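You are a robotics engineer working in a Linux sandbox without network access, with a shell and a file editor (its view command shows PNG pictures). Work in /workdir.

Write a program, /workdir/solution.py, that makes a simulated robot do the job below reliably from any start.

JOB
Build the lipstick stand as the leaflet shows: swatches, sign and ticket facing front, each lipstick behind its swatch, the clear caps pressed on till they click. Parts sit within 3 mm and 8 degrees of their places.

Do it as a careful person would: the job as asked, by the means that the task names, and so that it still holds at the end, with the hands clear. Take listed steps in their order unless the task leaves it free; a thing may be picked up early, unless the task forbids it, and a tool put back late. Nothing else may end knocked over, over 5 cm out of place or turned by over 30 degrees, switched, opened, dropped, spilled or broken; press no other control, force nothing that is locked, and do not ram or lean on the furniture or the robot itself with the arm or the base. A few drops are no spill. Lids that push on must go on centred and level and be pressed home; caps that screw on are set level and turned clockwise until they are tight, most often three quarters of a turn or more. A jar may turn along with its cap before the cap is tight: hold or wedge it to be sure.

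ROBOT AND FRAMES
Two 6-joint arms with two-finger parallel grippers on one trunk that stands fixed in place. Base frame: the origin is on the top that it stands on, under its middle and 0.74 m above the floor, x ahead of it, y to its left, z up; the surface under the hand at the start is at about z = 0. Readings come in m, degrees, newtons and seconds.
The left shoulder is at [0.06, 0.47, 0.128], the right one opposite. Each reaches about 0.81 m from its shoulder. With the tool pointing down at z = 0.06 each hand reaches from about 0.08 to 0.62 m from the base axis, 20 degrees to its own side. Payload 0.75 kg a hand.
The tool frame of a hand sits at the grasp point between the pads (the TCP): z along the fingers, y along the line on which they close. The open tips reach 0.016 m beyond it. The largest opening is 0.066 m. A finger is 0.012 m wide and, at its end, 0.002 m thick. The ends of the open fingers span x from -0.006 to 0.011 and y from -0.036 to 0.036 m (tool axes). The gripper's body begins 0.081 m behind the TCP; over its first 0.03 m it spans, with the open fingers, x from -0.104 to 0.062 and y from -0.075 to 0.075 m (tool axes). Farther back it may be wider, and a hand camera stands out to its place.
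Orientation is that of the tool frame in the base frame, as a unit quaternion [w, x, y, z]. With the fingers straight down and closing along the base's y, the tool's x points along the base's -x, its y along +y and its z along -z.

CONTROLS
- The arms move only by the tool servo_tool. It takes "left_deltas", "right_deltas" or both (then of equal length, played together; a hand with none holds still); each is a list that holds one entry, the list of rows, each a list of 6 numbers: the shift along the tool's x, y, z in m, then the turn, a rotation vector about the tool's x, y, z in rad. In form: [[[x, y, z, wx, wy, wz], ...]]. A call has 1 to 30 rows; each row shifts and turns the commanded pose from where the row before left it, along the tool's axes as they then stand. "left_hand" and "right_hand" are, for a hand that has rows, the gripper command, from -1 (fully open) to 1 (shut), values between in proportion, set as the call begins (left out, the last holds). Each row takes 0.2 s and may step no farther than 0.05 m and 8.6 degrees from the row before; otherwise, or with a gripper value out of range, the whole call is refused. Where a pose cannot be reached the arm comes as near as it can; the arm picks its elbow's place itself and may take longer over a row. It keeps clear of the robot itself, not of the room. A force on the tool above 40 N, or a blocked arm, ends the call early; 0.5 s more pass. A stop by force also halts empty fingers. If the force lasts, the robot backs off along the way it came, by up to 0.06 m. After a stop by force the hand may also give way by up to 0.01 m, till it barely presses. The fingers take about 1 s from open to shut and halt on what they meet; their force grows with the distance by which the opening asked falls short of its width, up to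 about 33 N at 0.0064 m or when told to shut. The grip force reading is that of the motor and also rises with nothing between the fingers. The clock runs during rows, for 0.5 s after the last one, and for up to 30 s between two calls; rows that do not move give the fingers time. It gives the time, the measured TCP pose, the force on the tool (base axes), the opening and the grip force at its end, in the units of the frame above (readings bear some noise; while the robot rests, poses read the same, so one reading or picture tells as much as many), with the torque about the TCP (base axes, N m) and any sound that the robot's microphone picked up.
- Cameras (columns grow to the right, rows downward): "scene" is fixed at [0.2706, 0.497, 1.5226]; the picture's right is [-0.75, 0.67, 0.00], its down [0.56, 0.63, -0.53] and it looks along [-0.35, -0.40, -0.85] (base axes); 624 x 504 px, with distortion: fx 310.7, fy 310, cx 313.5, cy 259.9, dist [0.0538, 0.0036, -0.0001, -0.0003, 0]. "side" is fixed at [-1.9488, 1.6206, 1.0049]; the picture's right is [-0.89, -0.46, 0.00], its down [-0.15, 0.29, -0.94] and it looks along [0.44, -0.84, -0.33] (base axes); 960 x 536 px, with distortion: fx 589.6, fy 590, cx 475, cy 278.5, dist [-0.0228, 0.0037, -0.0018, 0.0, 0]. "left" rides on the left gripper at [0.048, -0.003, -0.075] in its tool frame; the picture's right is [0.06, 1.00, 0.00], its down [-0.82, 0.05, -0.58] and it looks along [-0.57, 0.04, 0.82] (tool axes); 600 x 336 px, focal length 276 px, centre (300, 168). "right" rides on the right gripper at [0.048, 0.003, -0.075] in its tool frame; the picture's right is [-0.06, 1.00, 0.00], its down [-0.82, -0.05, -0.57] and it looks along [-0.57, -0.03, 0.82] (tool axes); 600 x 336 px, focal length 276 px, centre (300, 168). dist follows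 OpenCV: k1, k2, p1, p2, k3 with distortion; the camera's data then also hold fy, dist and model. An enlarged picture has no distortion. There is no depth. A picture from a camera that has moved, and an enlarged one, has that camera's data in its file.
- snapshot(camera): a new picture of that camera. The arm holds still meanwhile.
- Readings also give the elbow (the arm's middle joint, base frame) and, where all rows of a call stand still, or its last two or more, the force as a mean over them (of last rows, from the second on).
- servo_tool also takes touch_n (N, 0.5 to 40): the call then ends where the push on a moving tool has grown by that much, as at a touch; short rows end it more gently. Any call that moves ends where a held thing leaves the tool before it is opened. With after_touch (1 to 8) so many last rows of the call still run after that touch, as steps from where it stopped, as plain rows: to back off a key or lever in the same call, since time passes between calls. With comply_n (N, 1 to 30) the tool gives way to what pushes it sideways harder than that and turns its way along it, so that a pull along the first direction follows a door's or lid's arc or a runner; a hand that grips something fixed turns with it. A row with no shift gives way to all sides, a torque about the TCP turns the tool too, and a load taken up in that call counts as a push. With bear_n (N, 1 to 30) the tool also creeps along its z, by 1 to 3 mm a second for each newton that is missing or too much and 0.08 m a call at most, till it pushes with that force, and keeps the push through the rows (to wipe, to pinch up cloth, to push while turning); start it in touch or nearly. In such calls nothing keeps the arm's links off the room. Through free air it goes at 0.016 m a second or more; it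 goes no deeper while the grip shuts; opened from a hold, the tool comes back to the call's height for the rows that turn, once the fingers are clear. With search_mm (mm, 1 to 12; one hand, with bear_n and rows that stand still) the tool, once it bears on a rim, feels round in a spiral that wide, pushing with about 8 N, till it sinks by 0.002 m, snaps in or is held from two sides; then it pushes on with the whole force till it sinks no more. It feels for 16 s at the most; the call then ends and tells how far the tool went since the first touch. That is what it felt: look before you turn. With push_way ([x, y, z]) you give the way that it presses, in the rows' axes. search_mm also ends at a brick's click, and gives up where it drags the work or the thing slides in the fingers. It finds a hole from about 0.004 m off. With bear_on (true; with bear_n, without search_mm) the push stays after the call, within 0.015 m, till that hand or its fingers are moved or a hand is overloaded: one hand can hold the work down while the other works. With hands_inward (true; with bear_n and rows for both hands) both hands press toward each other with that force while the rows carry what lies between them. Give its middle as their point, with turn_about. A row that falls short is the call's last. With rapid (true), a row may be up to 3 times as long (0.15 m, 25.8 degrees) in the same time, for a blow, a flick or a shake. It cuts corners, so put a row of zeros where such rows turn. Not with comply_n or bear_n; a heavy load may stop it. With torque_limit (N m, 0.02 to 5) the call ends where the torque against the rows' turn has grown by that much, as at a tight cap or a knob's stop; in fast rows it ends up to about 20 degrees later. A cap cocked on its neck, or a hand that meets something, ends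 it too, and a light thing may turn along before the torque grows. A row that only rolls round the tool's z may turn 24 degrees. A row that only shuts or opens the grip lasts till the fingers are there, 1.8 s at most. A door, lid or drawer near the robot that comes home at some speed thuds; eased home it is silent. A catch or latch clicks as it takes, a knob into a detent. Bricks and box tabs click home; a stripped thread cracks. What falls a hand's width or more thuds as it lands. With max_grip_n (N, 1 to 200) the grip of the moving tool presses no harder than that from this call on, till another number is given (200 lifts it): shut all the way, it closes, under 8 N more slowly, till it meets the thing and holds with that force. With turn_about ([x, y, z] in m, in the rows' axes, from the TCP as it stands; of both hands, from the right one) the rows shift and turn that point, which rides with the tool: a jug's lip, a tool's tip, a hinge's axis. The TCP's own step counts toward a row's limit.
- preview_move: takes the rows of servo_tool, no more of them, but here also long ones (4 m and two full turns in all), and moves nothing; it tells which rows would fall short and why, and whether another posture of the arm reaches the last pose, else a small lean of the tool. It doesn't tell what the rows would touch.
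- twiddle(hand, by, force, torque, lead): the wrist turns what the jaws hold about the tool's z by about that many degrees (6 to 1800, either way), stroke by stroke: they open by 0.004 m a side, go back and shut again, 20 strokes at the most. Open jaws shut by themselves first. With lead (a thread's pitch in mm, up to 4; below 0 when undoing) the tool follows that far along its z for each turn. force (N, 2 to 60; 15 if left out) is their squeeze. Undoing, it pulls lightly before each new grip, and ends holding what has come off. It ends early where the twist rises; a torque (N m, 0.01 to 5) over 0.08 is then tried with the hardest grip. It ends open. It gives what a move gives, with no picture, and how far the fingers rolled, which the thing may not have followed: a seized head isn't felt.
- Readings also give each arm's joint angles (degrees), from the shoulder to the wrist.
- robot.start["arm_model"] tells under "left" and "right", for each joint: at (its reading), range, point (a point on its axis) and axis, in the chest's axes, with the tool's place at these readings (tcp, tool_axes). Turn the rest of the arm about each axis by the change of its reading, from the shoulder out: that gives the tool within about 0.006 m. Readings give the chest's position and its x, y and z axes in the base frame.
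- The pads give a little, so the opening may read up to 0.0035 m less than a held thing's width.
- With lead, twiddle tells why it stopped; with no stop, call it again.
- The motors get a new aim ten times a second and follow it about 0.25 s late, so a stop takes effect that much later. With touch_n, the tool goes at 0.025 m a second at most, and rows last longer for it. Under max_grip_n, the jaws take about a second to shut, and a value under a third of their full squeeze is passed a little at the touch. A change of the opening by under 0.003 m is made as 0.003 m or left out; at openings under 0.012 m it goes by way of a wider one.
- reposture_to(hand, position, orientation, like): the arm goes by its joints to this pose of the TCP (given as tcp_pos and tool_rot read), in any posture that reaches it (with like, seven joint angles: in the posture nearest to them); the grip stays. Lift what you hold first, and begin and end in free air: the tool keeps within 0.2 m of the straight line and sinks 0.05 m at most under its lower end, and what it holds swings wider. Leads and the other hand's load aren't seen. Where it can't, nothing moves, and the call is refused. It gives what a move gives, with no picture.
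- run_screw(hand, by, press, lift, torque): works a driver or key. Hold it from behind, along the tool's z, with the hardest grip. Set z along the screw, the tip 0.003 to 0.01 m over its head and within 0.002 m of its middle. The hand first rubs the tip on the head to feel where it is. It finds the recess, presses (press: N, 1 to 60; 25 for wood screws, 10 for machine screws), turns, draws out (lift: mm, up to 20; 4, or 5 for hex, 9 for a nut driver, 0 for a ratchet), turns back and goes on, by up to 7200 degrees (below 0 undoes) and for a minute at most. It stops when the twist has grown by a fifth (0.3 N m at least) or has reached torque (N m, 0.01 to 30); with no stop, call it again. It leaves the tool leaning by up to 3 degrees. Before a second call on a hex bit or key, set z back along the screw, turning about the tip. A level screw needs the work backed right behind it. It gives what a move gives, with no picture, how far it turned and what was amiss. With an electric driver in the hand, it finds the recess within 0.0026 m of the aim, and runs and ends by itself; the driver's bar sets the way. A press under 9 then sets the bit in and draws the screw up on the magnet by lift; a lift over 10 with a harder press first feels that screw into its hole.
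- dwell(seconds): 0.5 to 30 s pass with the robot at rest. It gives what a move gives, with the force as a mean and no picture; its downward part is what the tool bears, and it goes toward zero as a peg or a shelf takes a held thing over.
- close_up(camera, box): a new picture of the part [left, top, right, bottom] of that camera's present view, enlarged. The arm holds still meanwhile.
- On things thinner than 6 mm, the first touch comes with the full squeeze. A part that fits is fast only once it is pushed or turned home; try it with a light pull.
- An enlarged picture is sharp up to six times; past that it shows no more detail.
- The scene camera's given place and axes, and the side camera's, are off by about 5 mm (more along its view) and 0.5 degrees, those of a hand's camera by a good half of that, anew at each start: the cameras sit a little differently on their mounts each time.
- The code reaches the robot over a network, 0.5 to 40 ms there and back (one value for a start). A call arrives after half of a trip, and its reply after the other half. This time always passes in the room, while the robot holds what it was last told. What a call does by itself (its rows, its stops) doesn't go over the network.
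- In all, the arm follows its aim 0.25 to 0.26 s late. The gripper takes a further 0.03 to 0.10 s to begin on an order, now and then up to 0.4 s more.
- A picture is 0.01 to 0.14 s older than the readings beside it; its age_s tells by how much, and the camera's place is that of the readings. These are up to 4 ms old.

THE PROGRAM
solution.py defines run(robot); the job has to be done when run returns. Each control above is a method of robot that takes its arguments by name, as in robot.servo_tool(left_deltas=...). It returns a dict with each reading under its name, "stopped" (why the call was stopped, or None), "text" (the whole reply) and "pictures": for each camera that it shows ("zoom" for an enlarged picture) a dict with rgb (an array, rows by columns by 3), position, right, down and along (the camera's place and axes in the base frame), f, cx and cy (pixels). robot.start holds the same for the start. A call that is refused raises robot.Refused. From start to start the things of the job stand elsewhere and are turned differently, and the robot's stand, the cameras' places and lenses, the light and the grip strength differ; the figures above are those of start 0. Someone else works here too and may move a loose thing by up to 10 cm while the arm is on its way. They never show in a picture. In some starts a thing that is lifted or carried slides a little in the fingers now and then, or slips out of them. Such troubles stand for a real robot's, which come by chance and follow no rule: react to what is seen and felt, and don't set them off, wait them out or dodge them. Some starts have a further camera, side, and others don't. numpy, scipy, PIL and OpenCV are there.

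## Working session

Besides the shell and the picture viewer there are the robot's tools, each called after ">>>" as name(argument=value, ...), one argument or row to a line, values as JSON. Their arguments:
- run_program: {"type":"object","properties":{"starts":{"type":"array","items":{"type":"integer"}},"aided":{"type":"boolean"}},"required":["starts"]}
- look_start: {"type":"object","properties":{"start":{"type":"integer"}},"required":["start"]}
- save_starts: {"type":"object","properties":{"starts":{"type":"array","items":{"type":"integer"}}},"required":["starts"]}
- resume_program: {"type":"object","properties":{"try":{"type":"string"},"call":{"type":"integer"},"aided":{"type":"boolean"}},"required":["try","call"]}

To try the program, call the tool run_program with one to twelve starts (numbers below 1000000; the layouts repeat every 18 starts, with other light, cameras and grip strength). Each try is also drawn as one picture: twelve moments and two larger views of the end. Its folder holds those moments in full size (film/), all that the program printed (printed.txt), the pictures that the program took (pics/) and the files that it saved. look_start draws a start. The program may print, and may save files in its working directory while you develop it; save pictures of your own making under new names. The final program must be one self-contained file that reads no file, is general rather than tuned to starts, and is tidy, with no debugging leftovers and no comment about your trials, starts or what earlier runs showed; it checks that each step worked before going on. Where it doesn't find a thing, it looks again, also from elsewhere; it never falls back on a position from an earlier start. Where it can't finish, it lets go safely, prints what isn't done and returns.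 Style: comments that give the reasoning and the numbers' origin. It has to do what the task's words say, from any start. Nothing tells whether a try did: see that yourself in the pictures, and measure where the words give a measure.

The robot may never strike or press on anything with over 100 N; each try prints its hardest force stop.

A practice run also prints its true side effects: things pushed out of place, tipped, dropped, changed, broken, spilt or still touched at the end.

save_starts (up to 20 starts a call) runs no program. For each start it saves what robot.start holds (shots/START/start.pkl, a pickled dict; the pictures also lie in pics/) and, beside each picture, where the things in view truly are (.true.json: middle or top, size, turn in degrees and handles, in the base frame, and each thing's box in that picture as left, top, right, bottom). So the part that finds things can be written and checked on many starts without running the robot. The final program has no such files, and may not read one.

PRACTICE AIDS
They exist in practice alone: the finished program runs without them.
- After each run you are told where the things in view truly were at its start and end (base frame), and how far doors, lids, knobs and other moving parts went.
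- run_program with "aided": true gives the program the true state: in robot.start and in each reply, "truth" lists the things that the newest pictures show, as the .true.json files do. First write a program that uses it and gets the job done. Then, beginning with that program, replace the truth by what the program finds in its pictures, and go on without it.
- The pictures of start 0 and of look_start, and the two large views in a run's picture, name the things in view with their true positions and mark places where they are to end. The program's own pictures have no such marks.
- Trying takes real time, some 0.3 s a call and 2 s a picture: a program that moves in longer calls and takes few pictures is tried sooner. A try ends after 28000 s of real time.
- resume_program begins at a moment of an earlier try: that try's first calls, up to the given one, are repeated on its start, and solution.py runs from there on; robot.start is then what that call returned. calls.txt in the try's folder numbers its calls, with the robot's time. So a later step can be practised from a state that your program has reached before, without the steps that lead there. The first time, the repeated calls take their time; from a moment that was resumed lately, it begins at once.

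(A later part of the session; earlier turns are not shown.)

```bash
cd /workdir && ls && wc -l src/*.py && diff -rq src old/src_ctx10b; cat build.py
```

```text
a1.py
a2.py
a3.py
a4.py
a5.py
build.py
dev.py
devwrap.py
ed.py
explore.py
f1.py
f2.py
f3.py
f4.py
f5.py
f6.py
kin.py
lg.py
mo.py
mont.py
old
pics
r1.py
r2.py
r3.py
runs
shots
sim1.py
solution.py
src
start0
sv.py
t.py
tmp
tools.py
v1.py
v2.py
v3.py
v4.py
v5.py
x0.py
x1.py
x10.py
x11.py
x2.py
x3.py
x4.py
x5.py
x6.py
x7.py
x8.py
x9.py
   160 src/a_base.py
   284 src/b_shapes.py
   373 src/c_filter.py
   360 src/d_motion.py
   159 src/e_cell.py
   389 src/f_find.py
   545 src/g_job.py
  2270 total
"""build.py final | build.py X.py [VAR=value ...]  -> solution.py"""
import sys,glob
src='\n'.join(open(f).read().rstrip('\n')+'\n\n' for f in sorted(glob.glob('/workdir/src/*.py'))).rstrip('\n')+'\n'
if sys.argv[1]!='final':
    src+='\n'+open('/workdir/devwrap.py').read()+'\n'+open(sys.argv[1]).read()+'\n'+'\n'.join(sys.argv[2:])+'\n'
compile(src,'solution.py','exec')
open('/workdir/solution.py','w').write(src)
```

```bash
cd /workdir && cat src/a_base.py src/b_shapes.py
```

```text
"""Builds the lipstick stand of the leaflet, step by step.

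The arms are soft and their readings are degrees off, while the parts fit with under a millimetre
of play. So the program keeps one Kalman filter over the errors of both arms and the poses of all
parts, and feeds it by fitting the parts' edges to the pictures of the two hand cameras. Every
grip, and every insertion, is aimed from a picture taken just before it and checked after it.

Units are metres, radians inside formulas and degrees for joints and the named angles. Sizes of
the parts and of the gripper were measured on enlarged pictures of them.
"""
import contextlib
import functools
import itertools
import re

import cv2
import numpy as np
from scipy.optimize import linear_sum_assignment
from scipy.sparse.csgraph import dijkstra
from scipy.spatial.transform import Rotation

# ----------------------------------------------------------------------------------------------
# Poses and the arm's kinematics
# ----------------------------------------------------------------------------------------------
MM = 0.001
HANDS = ("left", "right")
UP = np.array([0.0, 0.0, 1.0])
DOWN = np.diag([-1.0, 1.0, -1.0])  # the tool pointing down, its camera toward the robot
norm = np.linalg.norm
inv = np.linalg.inv


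def turn(axis, degrees):
    """Rotation matrix about x, y or z (0, 1, 2); for an array of angles, a stack of them."""
    a = np.radians(degrees)
    R = np.zeros(np.shape(a) + (3, 3))
    i, j = (axis + 1) % 3, (axis + 2) % 3
    R[..., axis, axis] = 1
    R[..., i, i] = R[..., j, j] = np.cos(a)
    R[..., j, i] = np.sin(a)
    R[..., i, j] = -np.sin(a)
    return R


def pose(p=(0, 0, 0), R=np.eye(3)):
    """A pose as a 4 x 4 matrix; for stacks of positions or rotations, a stack of them."""
    M = np.zeros(np.broadcast_shapes(np.shape(p)[:-1], R.shape[:-2]) + (4, 4))
    M[..., :3, :3], M[..., :3, 3], M[..., 3, 3] = R, p, 1
    return M


def nudge(step):
    """The pose of a step given as shift and rotation vector."""
    return pose(step[:3], Rotation.from_rotvec(step[3:]).as_matrix())


def step_of(M):
    return np.r_[M[:3, 3], Rotation.from_matrix(M[:3, :3]).as_rotvec()]


def place(M, points):
    """Points of a pose's frame in the outer frame; a stack of poses gives a stack of point sets."""
    shift = M[:3, 3] if M.ndim == 2 else M[..., None, :3, 3]
    return np.asarray(points) @ np.swapaxes(M[..., :3, :3], -1, -2) + shift


def raised(M, height):
    return pose(np.multiply.outer(height, UP)) @ M


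def dot(a, b):
    return np.einsum("...i,...i->...", a, b)


def unit(v):
    v = np.asarray(v, float)
    return v / np.sqrt(dot(v, v) + 1e-24)[..., None]


def lean(M):
    """Degrees between a pose's z axis and the vertical."""
    return np.degrees(np.arccos(np.clip(M[2, 2], -1, 1)))


def twists(M):
    """The motions (velocity at the base origin, spin) of six small steps along a pose's axes."""
    R = M[:3, :3]
    return np.block([[R, np.cross(M[:3, 3], R.T).T], [np.zeros((3, 3)), R]])


def rigid(position, axes):
    """A pose from rounded axes, given as rows."""
    return pose(position, Rotation.from_matrix(np.transpose(axes)).as_matrix())


# Link lengths as arm_model gives them. Joints here are waist, shoulder, elbow, forearm roll,
# wrist bend and wrist roll, counted alike for both arms; base is the pose of the shoulder.
SHOULDER = {"left": pose((0.06, 0.47, 0.128)), "right": pose((0.06, -0.47, 0.128))}
UPPER_ARM, ELBOW_OFFSET, FOREARM, HAND = 0.3, 0.06, 0.3, 0.1997
JOINT_AXES = (2, 1, 1, 2, 1, 2)


def links(base, q):
    """Rotations and points of the six joints, and the TCP; q may be a stack of postures."""
    q = np.asarray(q, float)
    turns = [base[:3, :3]] + [turn(axis, q[..., i]) for i, axis in enumerate(JOINT_AXES)]
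    Rs = list(itertools.accumulate(turns, np.matmul))[1:]
    shoulder = np.broadcast_to(base[:3, 3], q.shape[:-1] + (3,))
    elbow = shoulder + Rs[1] @ [ELBOW_OFFSET, 0, UPPER_ARM]
    wrist = elbow + Rs[2][..., 2] * FOREARM
    return Rs, [shoulder, shoulder, elbow, wrist, wrist, wrist], wrist + Rs[5][..., 2] * HAND


def forward(base, q):
    Rs, _, tcp = links(base, q)
    return pose(tcp, Rs[5])


def inverse(base, M):
    """Joint angles, elbow up, for a tool pose or a stack of them. Out of reach the arm is straight."""
    M = inv(base) @ M
    w = M[..., :3, 3] - M[..., :3, 2] * HAND
    upper, offset = np.hypot(UPPER_ARM, ELBOW_OFFSET), np.arctan2(ELBOW_OFFSET, UPPER_ARM)
    bend = np.arccos(np.clip(((w * w).sum(-1) - upper ** 2 - FOREARM ** 2) / (2 * upper * FOREARM), -1, 1))
    rise = (np.arctan2(np.hypot(w[..., 0], w[..., 1]), w[..., 2]) - offset
            - np.arctan2(FOREARM * np.sin(bend), upper + FOREARM * np.cos(bend)))
    arm = np.degrees([np.arctan2(w[..., 1], w[..., 0]), rise, bend + offset])
    W = np.swapaxes(turn(2, arm[0]) @ turn(1, arm[1] + arm[2]), -1, -2) @ M[..., :3, :3]
    wrist = np.degrees([np.arctan2(W[..., 1, 2], W[..., 0, 2]), np.arccos(np.clip(W[..., 2, 2], -1, 1)),
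                        np.arctan2(W[..., 2, 1], -W[..., 2, 0])])
    return np.stack([*arm, *wrist], -1)


def joint_twists(base, q):
    """The tool's motion for one degree of each joint, in the form of twists()."""
    Rs, points, _ = links(base, q)
    axes = np.array([R[:, a] for R, a in zip(Rs, JOINT_AXES)])
    return np.radians(np.hstack([np.cross(points, axes), axes]).T)


def point_motion(W, points):
    """How points move with the twists that are the columns of W: points by 3 by columns."""
    return W[:3] + np.swapaxes(np.cross(W[3:].T, np.asarray(points)[:, None]), 1, 2)


def weight_moments(q):
    """The moment of the arm's weight about each joint, in kg m. The masses at the elbow, the wrist
    and the TCP are estimates; what counts is how the moments change with the posture."""
    _, points, tcp = links(pose(), q + np.vstack([np.zeros(6), np.eye(6)]))
    heights = (0.8 * points[2] + 1.2 * points[3] + 0.45 * tcp)[:, 2]
    return np.degrees(heights[1:] - heights[0])


def joint_room(q):
    """Degrees that a posture has to spare. The bounds lie inside the joints' ranges and keep off the
    stretched elbow (11) and wrist (0); rolled far, the hand's large bracket nears the forearm."""
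    room = np.minimum(q - [-120, -70, 22, -130, 15, -168], [120, 66, 165, 130, 120, 168] - q).min(-1)
    return np.minimum(room, np.interp(np.abs(q[..., 5]), (80, 130), (120, 95)) - q[..., 4])


# ----------------------------------------------------------------------------------------------
# Shapes: solids for clearance and hiding, edges for finding and fitting
# ----------------------------------------------------------------------------------------------
# How an edge shows: as any change, as a dark outline, as a dark opening, as a faint fold.
ANY, DARK, HOLE, CREASE = range(4)
# The columns of an edge sample. A cylinder's flank is kept as a point on its axis and a radius.
POINT, TANGENT, FACE1, FACE2, KIND, NUMBER, RADIUS = slice(0, 3), slice(3, 6), slice(6, 9), slice(9, 12), 12, 13, 14


class Shape:
    """A rigid thing in its own frame. Sizes are passed in millimetres and kept in metres."""

    def __init__(self, clear=False):
        self.boxes, self.cylinders, self.clear = [], [], clear
        self.edges = np.zeros((0, 15))

    def add_edge(self, points, tangent, face1, face2, kind, radius=0):
        vectors = [np.broadcast_to(unit(v), points.shape) for v in (tangent, face1, face2)]
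        number = self.edges[-1, NUMBER] + 1 if len(self.edges) else 0
        rows = np.hstack([points * MM, *vectors, np.tile([kind, number, radius * MM], (len(points), 1))])
        self.edges = np.vstack([self.edges, rows])

    def line(self, a, b, face1, face2, kind=ANY, trim=1.5, radius=0):
        a, b = np.array(a, float), np.array(b, float)
        length = norm(b - a)
        trim = min(trim, 0.35 * length)
        along = np.linspace(trim, length - trim, int(np.clip(length / 2, 2, 50)))
        self.add_edge(a + along[:, None] * unit(b - a), b - a, face1, face2, kind, radius)

    def ring(self, centre, radius, face=UP, kind=ANY, wall=1):
        """A circle round a vertical axis, where a face meets a wall that looks outward (1) or inward (-1)."""
        a = np.linspace(0, 2 * np.pi, 32, endpoint=False)
        for out in np.split(np.c_[np.cos(a), np.sin(a), 0 * a], 4):
            self.add_edge(centre + radius * out, np.cross(UP, out), face, wall * out, kind)

    def slot(self, x, y, z, width, length):
        corners = np.array([(-1, -1, 0), (1, -1, 0), (1, 1, 0), (-1, 1, 0)]) * [width / 2, length / 2, 0] + [x, y, z]
        for a, b in zip(corners, np.roll(corners, -1, 0)):
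            self.line(a, b, UP, np.cross(UP, b - a), HOLE)

    def imprint(self, xs, y, zs):
        """A printed rectangle on a face that looks to the front."""
        corners = np.array([(xs[0], y, zs[0]), (xs[1], y, zs[0]), (xs[1], y, zs[1]), (xs[0], y, zs[1])])
        for a, b in zip(corners, np.roll(corners, -1, 0)):
            self.line(a, b, (0, -1, 0), 0 * UP)

    def prism(self, outline, axis, low, high, kind=ANY, trim=1.5):
        """The edges of an anticlockwise outline that is drawn out along an axis."""
        along = np.eye(3)[axis]
        corners = np.array(outline, float) @ np.eye(3)[[(axis + 1) % 3, (axis + 2) % 3]]
        sides = np.roll(corners, -1, 0) - corners
        normals = np.cross(sides, along)
        for k, corner in enumerate(corners):
            for level, face in ((low, -along), (high, along)):
                start = corner + level * along
                self.line(start, start + sides[k], face, normals[k], kind, trim)
            if trim < 2 and sides[k] @ normals[k - 1] < 0:  # a wide trim marks rounded corners
                self.line(corner + low * along, corner + high * along, normals[k - 1], normals[k], kind)

    def box(self, xs, ys, zs):
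        self.boxes.append(np.array([xs, ys, zs], float).T * MM)
        return self

    def block(self, width, depth, low, high, kind=ANY, trim=1.5):
        x, y = width / 2, depth / 2
        self.prism([(-x, -y), (x, -y), (x, y), (-x, y)], 2, low, high, kind, trim)
        return self.box((-x, x), (-y, y), (low, high))

    def cylinder(self, radius, low, high):
        self.cylinders.append((radius * MM, low * MM, high * MM))
        return self

    def flanks(self, radius, low, high):
        for side in (-1, 1):
            self.line((0, 0, low), (0, 0, high), 0 * UP, 0 * UP, radius=side * radius)

    def seen_from(self, eye, edges):
        """For an eye in the shape's frame, or a column of eyes: where those edge samples lie, which
        of them face it, and which are mere folds between two faces that it both sees."""
        sight, radius, hole = eye - edges[:, POINT], edges[:, RADIUS], edges[:, KIND] == HOLE
        grazing = 0.03 * np.sqrt(dot(sight, sight))
        front1, front2 = (dot(sight, edges[:, face]) > grazing for face in (FACE1, FACE2))
        points, facing = np.broadcast_to(edges[:, POINT], sight.shape), front1 | (front2 & ~hole)
        if radius.any():
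            x, y = sight[..., 0], sight[..., 1]
            angle = np.arctan2(y, x) + np.arccos(np.clip(radius / (np.hypot(x, y) + 1e-9), -1, 1))
            points = points + radius[:, None] * np.stack([np.cos(angle), np.sin(angle), 0 * x], -1)
            facing = np.where(radius != 0, np.hypot(x, y) > 2 * np.abs(radius), facing)
        return points, facing, front1 & front2 & ~hole

    def breadth(self, eye):
        """How broad the shape shows to an eye in its frame, up to about 1. Seen edge on, a flat
        part is a mere line, which any straight edge would match."""
        size = np.ptp(self.bounds, axis=0)
        return np.abs(unit(eye - np.mean(self.bounds, 0))) @ (size.min() / size)

    def distance(self, points):
        """Signed distance of points from the solids."""
        gaps = [np.maximum(low - points, points - high) for low, high in self.boxes]
        for radius, low, high in self.cylinders:
            z = points[..., 2]
            gaps.append(np.stack([norm(points[..., :2], axis=-1) - radius, low - z, z - high], -1))
        return np.min([norm(np.maximum(g, 0), axis=-1) + np.minimum(g.max(-1), 0) for g in gaps], 0)

    def hides(self, eye, points, grow):
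        """Which points lie behind the solids, grown by that much, as seen from the eye."""
        ray = points - eye + 1e-12
        hidden = np.zeros(ray.shape[:-1], bool)
        for low, high in self.boxes:
            t0, t1 = (low - grow - eye) / ray, (high + grow - eye) / ray
            hidden |= np.maximum(np.minimum(t0, t1).max(-1), 0) < np.minimum(np.maximum(t0, t1).min(-1), 1)
        for radius, low, high in self.cylinders:
            a, b, c = ((u * v)[..., :2].sum(-1) for u, v in ((ray, ray), (ray, eye), (eye, eye)))
            half = np.sqrt(np.maximum(b * b - a * (c - (radius + grow) ** 2), 0))
            t0, t1 = (low - grow - eye[..., 2]) / ray[..., 2], (high + grow - eye[..., 2]) / ray[..., 2]
            enter = np.maximum((-b - half) / a, np.minimum(t0, t1))
            leave = np.minimum((-b + half) / a, np.maximum(t0, t1))
            hidden |= np.maximum(enter, 0) < np.minimum(leave, 1)
        return hidden

    def pieces(self):
        """The corner points of each solid."""
        around = turn(2, np.arange(0, 360, 30))[:, :, 0]
        return ([np.array(list(itertools.product(*box.T))) for box in self.boxes]
                + [np.vstack([r * around + low * UP, r * around + high * UP]) for r, low, high in self.cylinders])

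    def corners(self):
        return np.vstack(self.pieces())

    def bounds(self):
        return self.corners.min(0), self.corners.max(0)

    def skin(self):
        """Points on the shape, close enough together to stand for it in a test of clearance."""
        straight = self.edges[(self.edges[:, KIND] != HOLE) & (self.edges[:, RADIUS] == 0), POINT]
        return np.vstack([self.corners, straight[::len(straight) // 70 + 1]])


# A part's frame has x to the right, y to the back and z up as the stand is seen from the front.
PLINTH_TOP, PANEL_X, PANEL_Y, TICKET_Y, CUP_X, CUP_Y = 22, 85, 25, -66, 75, -58
LOW_STEP, HIGH_STEP, NOTCH = (0, -34, 16), (0, 8, 56), (0, 41.5, 80)  # where parts rest on a panel
HOLE_PITCH, HOLE_FLOOR, COLLAR = 46.7, 4, 31.7  # in a bar, and the height of a lipstick's case
TICKET_DEPTH, CUP_DEPTH, RACK_TOP = 10, 8, 18


def plinth_shape():
    s = Shape().block(220, 170, 2, PLINTH_TOP, DARK, trim=6)
    for side in (-1, 1):
        s.slot(side * PANEL_X, PANEL_Y, PLINTH_TOP, 6.9, 81)
        s.ring((side * CUP_X, CUP_Y, PLINTH_TOP), 18.5, kind=HOLE, wall=-1)
    s.slot(0, TICKET_Y, PLINTH_TOP, 71, 4)
    return s


def panel_shape():
    """The origin is on the shoulder, over the middle of the tenon."""
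    s = Shape()
    s.prism([(-55, 0), (-40, 0), (-40, -14), (40, -14), (40, 0), (55, 0), (55, 110), (43.7, 110), (43.7, 90),
             (39.5, 90), (39.5, 110), (29, 110), (29, 56), (16, 56), (16, 70.5), (0, 70.5), (0, 56), (-13, 56),
             (-13, 16), (-26, 16), (-26, 30.5), (-42, 30.5), (-42, 16), (-55, 16)], 0, -3, 3)
    for ys, zs in (((-40, 40), (-14, 16)), ((-55, 55), (0, 16)), ((-42, -26), (0, 30.5)), ((-13, 55), (0, 56)),
                   ((0, 16), (0, 70.5)), ((29, 55), (0, 110))):
        s.box((-3, 3), ys, zs)
    return s


def bar_shape():
    s = Shape().block(200, 38, 0, 16, trim=4)
    for x in (-HOLE_PITCH, 0, HOLE_PITCH):
        s.ring((x, 0, 15.7), 11.3, kind=HOLE, wall=-1)
        s.imprint((x - 17, x + 17), -19, (2, 14))
    for side in (-1, 1):
        s.slot(side * PANEL_X, 0, 15.6, 7.7, 17.8)
    return s


def sign_shape():
    """Its two slits straddle the panels' posts."""
    s = Shape().box((-100, 100), (-1.5, 1.5), (0, 85))
    slit = [(side * PANEL_X + dx, z) for side in (1, -1) for dx, z in ((3.75, 0), (3.75, 10), (-3.75, 10), (-3.75, 0))]
    outline = [(-100, 82), (-97, 85), (97, 85), (100, 82), (100, 0), *slit, (-100, 0)]
    s.prism([(z, x) for x, z in outline], 1, -1.5, 1.5)
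    s.imprint((-96, 96), -1.5, (29, 82.5))
    return s


def lipstick_shape():
    s = Shape().cylinder(10, 0, COLLAR).cylinder(8, COLLAR, 48).cylinder(6, 48, 68)
    for radius, low, high in ((10, 0, COLLAR), (8, COLLAR + 2, 48), (6, 50, 59)):
        s.flanks(radius, low, high)
    s.ring((0, 0, 0), 10, -UP)
    s.ring((0, 0, COLLAR), 10)
    s.ring((0, 0, 48), 8)
    return s


def cap_shape():
    """Its top is bevelled and 1.7 mm thick. The far wall of the bore shows through as a darker band."""
    s = Shape(clear=True).cylinder(10.5, 0, 43)
    s.flanks(10.5, 0, 42)
    s.ring((0, 0, 0), 10.5, -UP)
    s.ring((0, 0, 42.7), 9.7)
    s.flanks(8.5, 1, 41)
    s.ring((0, 0, 0.7), 8.6, 0 * UP, wall=-1)
    s.ring((0, 0, 41.3), 8.5, 0 * UP, wall=-1)
    return s


def cup_shape():
    s = Shape().cylinder(17.8, 0, 42)
    s.flanks(17.8, 0, 42)
    s.ring((0, 0, 0), 17.8, -UP)
    s.ring((0, 0, 42), 17.8)
    s.ring((0, 0, 41.5), 15, kind=HOLE, wall=-1)
    return s


PLINTH, PANEL, BAR, SIGN = plinth_shape(), panel_shape(), bar_shape(), sign_shape()
LIPSTICK, CAP, CUP = lipstick_shape(), cap_shape(), cup_shape()
TICKET = Shape().block(70, 3, 0, 40)

PINCH = np.array([3, 0, 10]) * MM  # the fingers touch with their last 12 mm; this is the middle of that
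# The edges of a finger that its own camera sees against the room: the near outer edge, the tip of
# the inner face and that face's far edge, each with its outward side. y counts from the inner face.
FINGER_EDGES = (((8.3, 1.9, 15.6), (14, 13.9, -12.4), (1, 0, 1)),
                ((8.3, 0, 15.6), (-1.5, 0, 15.7), (0, -1, 0)),
                ((-1.5, 0, 15.7), (-19.5, 5, -33.9), (0, -1, 0)))
# Convex pieces of a finger (blade, knuckle, root), as sections: z, x from, x to, y from, y to.
FINGER_PIECES = (((16.2, -2, 8.5, 0, 1.8), (-35, -18.5, 21, 4, 16.5)),
                 ((-27, 12, 22, 3, 15), (-36, 12, 27.5, 3, 18), (-46, 8, 27, 3, 18)),
                 ((-35, -18.5, 21, 4, 16.5), (-52, -22, 22, 4, 40), (-62, -22, 22, 4, 40)))
# Sections that enclose the whole finger, and balls (x, y, z, radius) that enclose the rest of the
# hand: rail, camera, the large bracket opposite it, motor and wrist.
FINGER_HULL = np.array([(-81, -22, 22, 0, 22), (-60, -22, 27, 4, 19), (-35, -20, 27.5, 4, 18),
                        (-12, -12, 16, 2, 13), (16, -2, 8.5, 0, 2)])
HAND_BALLS = MM * np.array([(x, y, -98, 18) for x in (-9, 9) for y in range(-60, 61, 20)]
                           + [(49, 0, -84, 17), (34, 0, -96, 14), (-84, -12, -126, 27), (-84, 12, -126, 27),
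                              (-48, 0, -135, 24), (0, 0, -130, 33), (0, 0, -165, 35), (0, 0, -200, 42)])


def finger_shape(width):
    s = Shape()
    for side in (-1, 1):
        mirror, half = np.array([1, side, 1]), np.array([0, width / MM / 2, 0])
        for a, b, out in FINGER_EDGES:
            a, b, out = (a + half) * mirror, (b + half) * mirror, out * mirror
            for start, end in ((a, (a + b) / 2), ((a + b) / 2, b)):
                s.line(start, end, out, out, DARK, trim=1)
    return s


def finger_sections(levels):
    return zip(levels, *(np.interp(levels, FINGER_HULL[:, 0], column) for column in FINGER_HULL.T[1:]))


def hand_shape(width):
    """The hand as solids, for the other arm to keep off and to look past."""
    s = Shape().box((-27, 27), (-78, 78), (-116, -81)).box((27, 66), (-17, 17), (-110, -67))
    s.box((-111, 0), (-39, 39), (-160, -99)).cylinder(42, -240, -110)
    sections, half = list(finger_sections((16, 9, 1, -9, -21, -36, -81))), width / MM / 2
    for (top, _, _, inner, _), (bottom, x0, x1, _, outer) in zip(sections, sections[1:]):
        s.box((x0, x1), (half + inner, half + outer), (bottom, top))
        s.box((x0, x1), (-half - outer, -half - inner), (bottom, top))
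    return s


def finger_pieces(width):
    """The corner points of each convex piece of both fingers, in the tool frame."""
    return [np.array([(x * MM, side * (y * MM + width / 2), z * MM)
                      for z, x0, x1, y0, y1 in piece for x in (x0, x1) for y in (y0, y1)])
            for side in (-1, 1) for piece in FINGER_PIECES]


def finger_points(width):
    """Points over the surface of both fingers, in the tool frame."""
    sections = finger_sections((16, 11, 5, -2, -10, -19, -29, -40, -52, -66))
    one = MM * np.array([(x, y, z) for z, x0, x1, y0, y1 in sections
                         for x in np.linspace(x0, x1, 4) for y in (y0, y1)]) + [0, width / 2, 0]
    return np.vstack([one, one * [1, -1, 1]])
```

```bash
cd /workdir && cat src/c_filter.py
```

```text
# ----------------------------------------------------------------------------------------------
# The filter: what is known of the arms' errors and the parts' poses
# ----------------------------------------------------------------------------------------------
def spread(shift_mm, turn_degrees):
    """Standard deviations of a pose, as six numbers."""
    return np.r_[np.ones(3) * shift_mm * MM, np.radians(np.ones(3) * turn_degrees)]


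class Filter:
    """One covariance over blocks of unknowns; each block keeps its own estimate and takes steps."""

    def __init__(self):
        self.P = np.zeros((0, 0))
        self.blocks = []

    def add(self, block, sigma):
        n, k = len(self.P), len(sigma)
        block.index = slice(n, n + k)
        self.P = np.pad(self.P, (0, k))
        self.blocks.append(block)
        self.forget(block.index, sigma)

    def forget(self, index, sigma):
        self.P[index, :] = self.P[:, index] = 0
        self.P[index, index] = np.diag(np.square(sigma))

    def columns(self, index, values):
        W = np.zeros((6, len(self.P)))
        W[:, index] = values
        return W

    def step(self, dx):
        for block in self.blocks:
            block.step(dx[block.index])

    def whiten(self, W):
        """For a motion W dx: L and K with motion = L z and dx = K z, z being standard normal."""
        values, vectors = np.linalg.eigh(W @ self.P @ W.T)
        root = np.sqrt(np.maximum(values, 1e-14))
        return vectors * root, self.P @ W.T @ vectors / root

    def narrow(self, K, information):
        self.P -= K @ (np.eye(6) - inv(np.eye(6) + information)) @ K.T
        self.P = (self.P + self.P.T) / 2

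    def observe(self, H, miss, sigma):
        """Takes in that H dx equals the miss, to within those standard deviations."""
        gain = self.P @ H.T @ inv(H @ self.P @ H.T + np.diag(np.square(sigma)))
        self.step(gain @ miss)
        self.P -= gain @ H @ self.P

    def between(self, a, b):
        """The covariance of one frame's pose against another's, as a twist."""
        W = a.motion() - b.motion()
        return W @ self.P @ W.T

    def save(self):
        return self.P.copy(), [(block, dict(vars(block))) for block in self.blocks]

    def restore(self, saved):
        self.P, self.blocks = saved[0].copy(), [block for block, _ in saved[1]]
        for block, state in saved[1]:
            vars(block).update(state)


def doubt(covariance, points):
    """The largest level standard deviation among points, for a twist's covariance or a stack of them."""
    J = point_motion(np.eye(6), points)[:, :2]
    return np.sqrt(np.einsum("pai,...ij,paj->...p", J, covariance, J).max(-1))


class Frame:
    """A pose that rides on a parent: a part on the table, on the stand or in a hand, or a camera."""

    def __init__(self, filter_, local, sigma, parent=None):
        self.filter, self.local, self.parent = filter_, local, parent
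        filter_.add(self, sigma)

    def step(self, dx):
        if dx.any():
            self.local = self.local @ nudge(dx)

    def pose(self):
        return self.local if self.parent is None else self.parent.pose() @ self.local

    def motion(self):
        """How the frame moves with each unknown of the filter."""
        W = self.filter.columns(self.index, twists(self.pose()))
        return W if self.parent is None else W + self.parent.motion()

    def put(self, local, sigma, parent=None):
        """Starts the estimate afresh."""
        self.local, self.parent = local, parent
        self.filter.forget(self.index, sigma)

    def loosen(self, sigma, about=None):
        """Allows for a small unseen move, along the frame's own axes or those of another pose."""
        A = np.diag(sigma) if about is None else np.linalg.solve(twists(self.pose()), twists(about)) * sigma
        self.filter.P[self.index, self.index] += A @ A.T

    def hand_to(self, parent, relabel=np.eye(4)):
        """Lets the frame ride on another parent, keeping what is known of its place. A part that
        looks alike when turned may have its axes relabelled by such a turn."""
        world, W = self.pose() @ relabel, self.motion()
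        if parent is not None:
            W = W - parent.motion()
        F = np.eye(len(self.filter.P))
        F[self.index] = np.linalg.solve(twists(world), W)
        self.filter.P = F @ self.filter.P @ F.T
        self.local, self.parent = (world if parent is None else inv(parent.pose()) @ world), parent


class Part(Frame):
    """A part of the stand. Below the height sunk it is hidden in the rack that it comes in."""

    def __init__(self, filter_, stock):
        super().__init__(filter_, pose(), np.zeros(6))
        self.stock, self.name, self.shape = stock, stock.name, stock.shape
        self.sunk, self.pictures, self.colours, self.taken_from = -1.0, [], None, None
        self.missed = False  # whether the last picture that should have shown it didn't
        self.toppled = False  # whether it is a cap that was found lying, so that its ends may be mistaken


def tool_reading(reply, hand):
    return pose(reply[hand + "_tcp_pos"], Rotation.from_quat(np.roll(reply[hand + "_tool_rot"], -1)).as_matrix())


def camera_reading(data):
    return rigid(data["position"], [data["right"], data["down"], data["along"]])


class Tool:
    """The true pose of a hand. It differs from the reading as if each joint's zero were off by
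    degrees and the shoulder by millimetres; what is left, the slop, changes as the joints turn."""
    ZERO, SLOP = np.array([1.5, 1.5, 1.5, 3.0, 2.0, 5.0]), np.full(6, 0.06)

    def __init__(self, filter_, hand, start):
        self.filter, self.hand, self.errors = filter_, hand, np.zeros(12)
        self.q, self.width = inverse(SHOULDER[hand], tool_reading(start, hand)), start[hand + "_width"]
        filter_.add(self, np.r_[self.ZERO, self.SLOP])
        self.stand = Frame(filter_, SHOULDER[hand], spread(5, 0.5))
        self.lens = start["pictures"][hand]
        self.mount = inv(tool_reading(start, hand)) @ camera_reading(start["pictures"][hand])
        self.camera = Frame(filter_, self.mount, spread((2.5, 2.5, 4.5), 0.4), self)

    def step(self, dx):
        self.errors = self.errors + dx

    def true_joints(self, q=None):
        return (self.q if q is None else q) + self.errors[:6] + self.errors[6:]

    def pose(self, q=None):
        return forward(self.stand.local, self.true_joints(q))

    def motion(self, q=None):
        J = joint_twists(self.stand.local, self.true_joints(q))
        return self.filter.columns(self.index, np.hstack([J, J])) + self.stand.motion()

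    def joints_for(self, M):
        """What the motors read when the tool truly has that pose."""
        return inverse(self.stand.local, M) - self.true_joints(0)

    def note(self, reading):
        q = inverse(SHOULDER[self.hand], reading)
        keep = np.exp(-np.abs(q - self.q) / 10)
        P, slop = self.filter.P, slice(self.index.stop - 6, self.index.stop)
        P[slop] *= keep[:, None]
        P[:, slop] *= keep
        P[slop, slop] += np.diag(self.SLOP ** 2 * (1 - keep ** 2))
        self.q, self.errors = q, self.errors * np.r_[np.ones(6), keep]


# ----------------------------------------------------------------------------------------------
# Fitting edges to a picture
# ----------------------------------------------------------------------------------------------
def in_sight(eyes, points, edges, part, solids):
    """Which edge samples of a part no solid hides. Solids are triples of owner, shape and pose."""
    free = points[..., 2] > part.sunk
    for owner, shape, M in solids:
        if not shape.clear:
            back = inv(M)
            hidden = shape.hides(place(back, eyes), place(back, points), -0.3 * MM if owner is part else MM)
            free &= ~hidden | ((edges[:, KIND] == HOLE) & (owner is part))
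    return free


FAINT = 0.02  # the change of log brightness per pixel at a clear cap's outline


class Picture:
    """A picture of a hand camera. Its pose follows what the filter learns later about the arm."""

    def __init__(self, data, tool, fixed_solids=()):
        self.rgb = data["rgb"].astype(np.float32)
        self.f, self.centre = data["f"], np.array([data["cx"], data["cy"]])
        self.size = np.array(self.rgb.shape[1::-1])
        self.tool, self.q, self.width, self.fixed_solids = tool, tool.q, tool.width, list(fixed_solids)
        self.mask_fingers()

    def mask_fingers(self):
        self.fingers = np.zeros(self.rgb.shape[:2], np.uint8)
        for piece in finger_pieces(self.width):
            hull = cv2.convexHull(self.project(piece, self.tool.camera.local).astype(np.int32))
            cv2.fillConvexPoly(self.fingers, hull, 1)
        self.fingers = cv2.dilate(self.fingers, np.ones((2 * int(self.f / 110) + 3,) * 2, np.uint8))

    def white(self):
        """The colour of the pale table, which fills most of a picture."""
        room = self.rgb[::4, ::4][self.fingers[::4, ::4] == 0]
        return np.median(room[room.sum(1) >= np.median(room.sum(1))], 0)

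    def pose(self):
        return self.tool.pose(self.q) @ self.tool.camera.local

    def motion(self):
        return self.tool.motion(self.q) + self.tool.filter.columns(self.tool.camera.index, twists(self.pose()))

    def project(self, points, camera=None):
        Y = place(inv(self.pose() if camera is None else camera), points)
        return self.f * Y[..., :2] / np.maximum(Y[..., 2:], 0.01) + self.centre

    def lookup(self, image, pixels, outside=0):
        """The image's values at a table of pixel places."""
        p = np.clip(pixels - 0.5, -9, 9999).astype(np.float32)
        return cv2.remap(image, p[..., 0], p[..., 1], cv2.INTER_LINEAR, borderValue=(outside,) * 3)

    def shows(self, pixels):
        """Which of a table of pixel places are inside the picture and clear of the fingers."""
        return self.lookup(self.fingers, pixels, 1) == 0

    def grain(self, blur):
        """How the edges within about that many pixels run, as the cosine and sine of twice their
        angle, so that edges of all ways cancel; and, as a third layer, where the room is in view."""
        smooth = cv2.GaussianBlur(np.log(self.rgb + 40), (0, 0), 0.8)
        smooth = 2 * smooth - smooth.mean(-1, keepdims=True)  # a change of hue counts twice
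        dx, dy = (cv2.Sobel(smooth, -1, *way, scale=1 / 8) for way in ((1, 0), (0, 1)))
        power = (dx * dx + dy * dy).mean(-1, keepdims=True)
        ridge = (power / cv2.dilate(power + 1e-9, np.ones((3, 3)))[..., None]) ** 2
        ways = np.dstack([(dx * dx - dy * dy).mean(-1), (2 * dx * dy).mean(-1)]) * ridge / (power + FAINT ** 2)
        free = (self.fingers == 0)[..., None]
        ways = cv2.GaussianBlur(ways * free, (0, 0), blur) * 2 * blur
        return np.dstack([ways / np.sqrt(1 + (ways ** 2).sum(-1, keepdims=True)), free])

    def edge_strength(self, pixels, normals, kinds, reach):
        """Across each edge sample: offsets, the contrast there, and how much it counts as that edge."""
        offsets = np.arange(-reach - 1, reach + 1.1, 0.5)
        line = pixels[:, None] + offsets[:, None] * normals[:, None]
        along = (normals[:, ::-1] * [1, -1])[:, None]
        colour = np.mean([self.lookup(self.rgb, line + k * along) for k in (-2, -1, 0, 1, 2)], 0)
        change = colour[:, 4:] - colour[:, :-4]
        grey = change.mean(-1)
        contrast = np.sqrt(grey ** 2 + 2 * ((change - grey[..., None]) ** 2).mean(-1))
        contrast = np.where((kinds == DARK)[:, None], grey, np.where((kinds == HOLE)[:, None], -grey, contrast))
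        # Noise and shading grow with the brightness, so contrast counts relative to it.
        relative = np.maximum(contrast, 0) / (0.05 * np.minimum(colour[:, 4:], colour[:, :-4]).mean(-1) + 2)
        peak = np.zeros_like(contrast, bool)
        peak[:, 1:-1] = (contrast[:, 1:-1] >= contrast[:, :-2]) & (contrast[:, 1:-1] > contrast[:, 2:])
        inside = ((line > 3) & (line < self.size - 3)).all(-1)[:, 2:-2]
        return offsets[2:-2], contrast, peak * inside * relative ** 2 / (relative ** 2 + 2), line[:, 2:-2]


class EdgeFit:
    """Fits the edges of a part, or of the camera's own fingers, to one picture, within what the
    filter holds possible."""

    def __init__(self, picture, frame, solids=()):
        self.picture, self.frame, self.filter = picture, frame, frame.filter
        self.own_fingers = frame is picture.tool
        M, eye = frame.pose(), picture.pose()[:3, 3]
        if self.own_fingers:
            self.samples = finger_shape(picture.width).edges
        else:
            edges = frame.shape.edges.copy()
            edges[:, POINT], facing, crease = frame.shape.seen_from(place(inv(M), eye), edges)
            edges[crease, KIND] = CREASE
            points = place(M, edges[:, POINT])
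            facing &= picture.shows(picture.project(points)[None])[0]
            if facing.any():
                facing &= in_sight(eye, points, edges, frame, [*solids, *picture.fixed_solids])
            self.samples = edges[facing]
        self.outline = self.samples[:, KIND] != CREASE
        self.weight = 0 if self.own_fingers else self.outline.sum() * frame.shape.breadth(place(inv(M), eye))
        self.seen, self.support, self.z = self.outline.sum() >= 12, 0.0, np.zeros(6)

    def linearise(self):
        """Pixels and outward normals of the samples, and their shift in pixels per unit of z."""
        picture, s, M = self.picture, self.samples, self.frame.pose()
        C = picture.pose()
        X = place(M, s[:, POINT])
        pixels = picture.project(X, C)
        tangent = unit(picture.project(X + 1e-4 * s[:, TANGENT] @ M[:3, :3].T, C) - pixels)
        normals = tangent[:, ::-1] * [1, -1]
        Y = place(inv(C), X)
        self.scale = picture.f / Y[:, 2]
        grad = (self.scale[:, None] * np.c_[normals, -(normals * Y[:, :2]).sum(1) / Y[:, 2]]) @ C[:3, :3].T
        out = (s[:, FACE2] + s[:, FACE1] * (s[:, KIND, None] != HOLE)) @ M[:3, :3].T
        sign = np.where((grad * out).sum(1) < 0, -1.0, 1.0)[:, None]
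        return pixels, normals * sign, np.hstack([grad, np.cross(X, grad)]) * sign @ self.L

    def profiles(self, reach):
        pixels, normals, J = self.linearise()
        offsets, contrast, merit, line = self.picture.edge_strength(pixels, normals, self.samples[:, KIND], reach)
        if not self.own_fingers:
            merit = merit * self.picture.shows(line)
        return J, offsets, contrast, merit.astype(np.float32)

    def move_to(self, z):
        self.filter.step(self.K @ (z - self.z))
        self.z = z

    def search(self):
        """Finds the pose at which most outline samples meet an edge, by ever closer random draws."""
        wander = norm(self.linearise()[2], axis=1).max()
        reach = int(np.clip(3.5 * wander, 3, 80))
        J, offsets, _, merit = self.profiles(reach)
        keep = np.flatnonzero(self.outline)
        keep = keep[::len(keep) // 150 + 1]
        J, merit, rng = J[keep], merit[keep], np.random.default_rng(0)
        draws = self.z + rng.standard_normal((1500, 6)) * np.linspace(0, 1, 1500)[:, None] ** 0.5 * 1.6
        blur = max(0.45 * min(wander, 20), 0.7)
        while True:
            bell = np.exp(-0.5 * (np.arange(-int(6 * blur), int(6 * blur) + 1) / (2 * blur)) ** 2)
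            padded = np.pad(merit, ((0, 0), (len(bell) // 2,) * 2))
            near = functools.reduce(np.maximum, (b * padded[:, k:k + len(offsets)] for k, b in enumerate(bell)))
            near[:, [0, -1]] = 0
            at = np.clip(np.rint(2 * ((draws - self.z) @ J.T + reach)).astype(int), 0, len(offsets) - 1)
            score = near[np.arange(len(J)), at].mean(1) - 0.002 * (draws ** 2).sum(1)
            best = draws[np.argsort(-score)[:40]]
            if blur <= 0.7:
                return self.move_to(best[0])
            blur = max(0.75 * blur, 0.7)
            jitter = np.linalg.cholesky(inv(2 * np.eye(6) + J.T @ J / len(J) / blur ** 2 * 3))
            draws = np.vstack([best, np.repeat(best, 25, 0) + rng.standard_normal((1000, 6)) @ jitter.T])

    def refine(self, reach):
        """Least squares on the nearest edges; returns the information that they give on z."""
        J, offsets, contrast, merit = self.profiles(reach + 1)
        k = np.clip((merit * np.exp(-0.5 * (offsets / reach * 1.5) ** 2)).argmax(1), 1, len(offsets) - 2)
        i = np.arange(len(k))
        a, b, c = contrast[i, k - 1], contrast[i, k], contrast[i, k + 1]
        found = offsets[k] + 0.25 * np.clip((a - c) / np.minimum(a - 2 * b + c, -1e-6), -2, 2)
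        merit, numbers = merit[i, k], self.samples[:, NUMBER].astype(int)
        # The samples of one edge share an error (bevels, blur) of about 0.15 mm and 0.2 px.
        shared = (0.2 + 0.15 * MM * self.scale) * np.where(self.outline, 1, 2)
        variance = 0.3 ** 2 + np.bincount(numbers)[numbers] * shared ** 2
        width, z = shared + 0.15 * reach, self.z
        for _ in range(8):
            miss = found - J @ (z - self.z)
            weight = merit * (merit > 0.15) / variance / (1 + (miss / (1.5 * width)) ** 2) ** 2
            information = J.T @ (J * weight[:, None])
            z = z + np.linalg.solve(information + np.eye(6), J.T @ (weight * miss) - z)
        self.move_to(z)
        self.agrees = (np.abs(miss) < 2 * width) & (merit > 0.2)
        self.support = self.agrees[self.outline].mean()
        return information

    def run(self, least=0.5):
        """True, with the filter updated, if that share of the outline lies on edges."""
        if not self.seen:
            return False
        saved = self.filter.save()
        self.L, self.K = self.filter.whiten(self.frame.motion() - self.picture.motion())
        self.search()
        for reach in (4, 2, 2):
            information = self.refine(int(reach * max(1, self.scale.mean() * 0.3 * MM)))
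        if self.support < least or norm(self.z) > 6:
            self.filter.restore(saved)
            return False
        self.filter.narrow(self.K, information)
        return True
```

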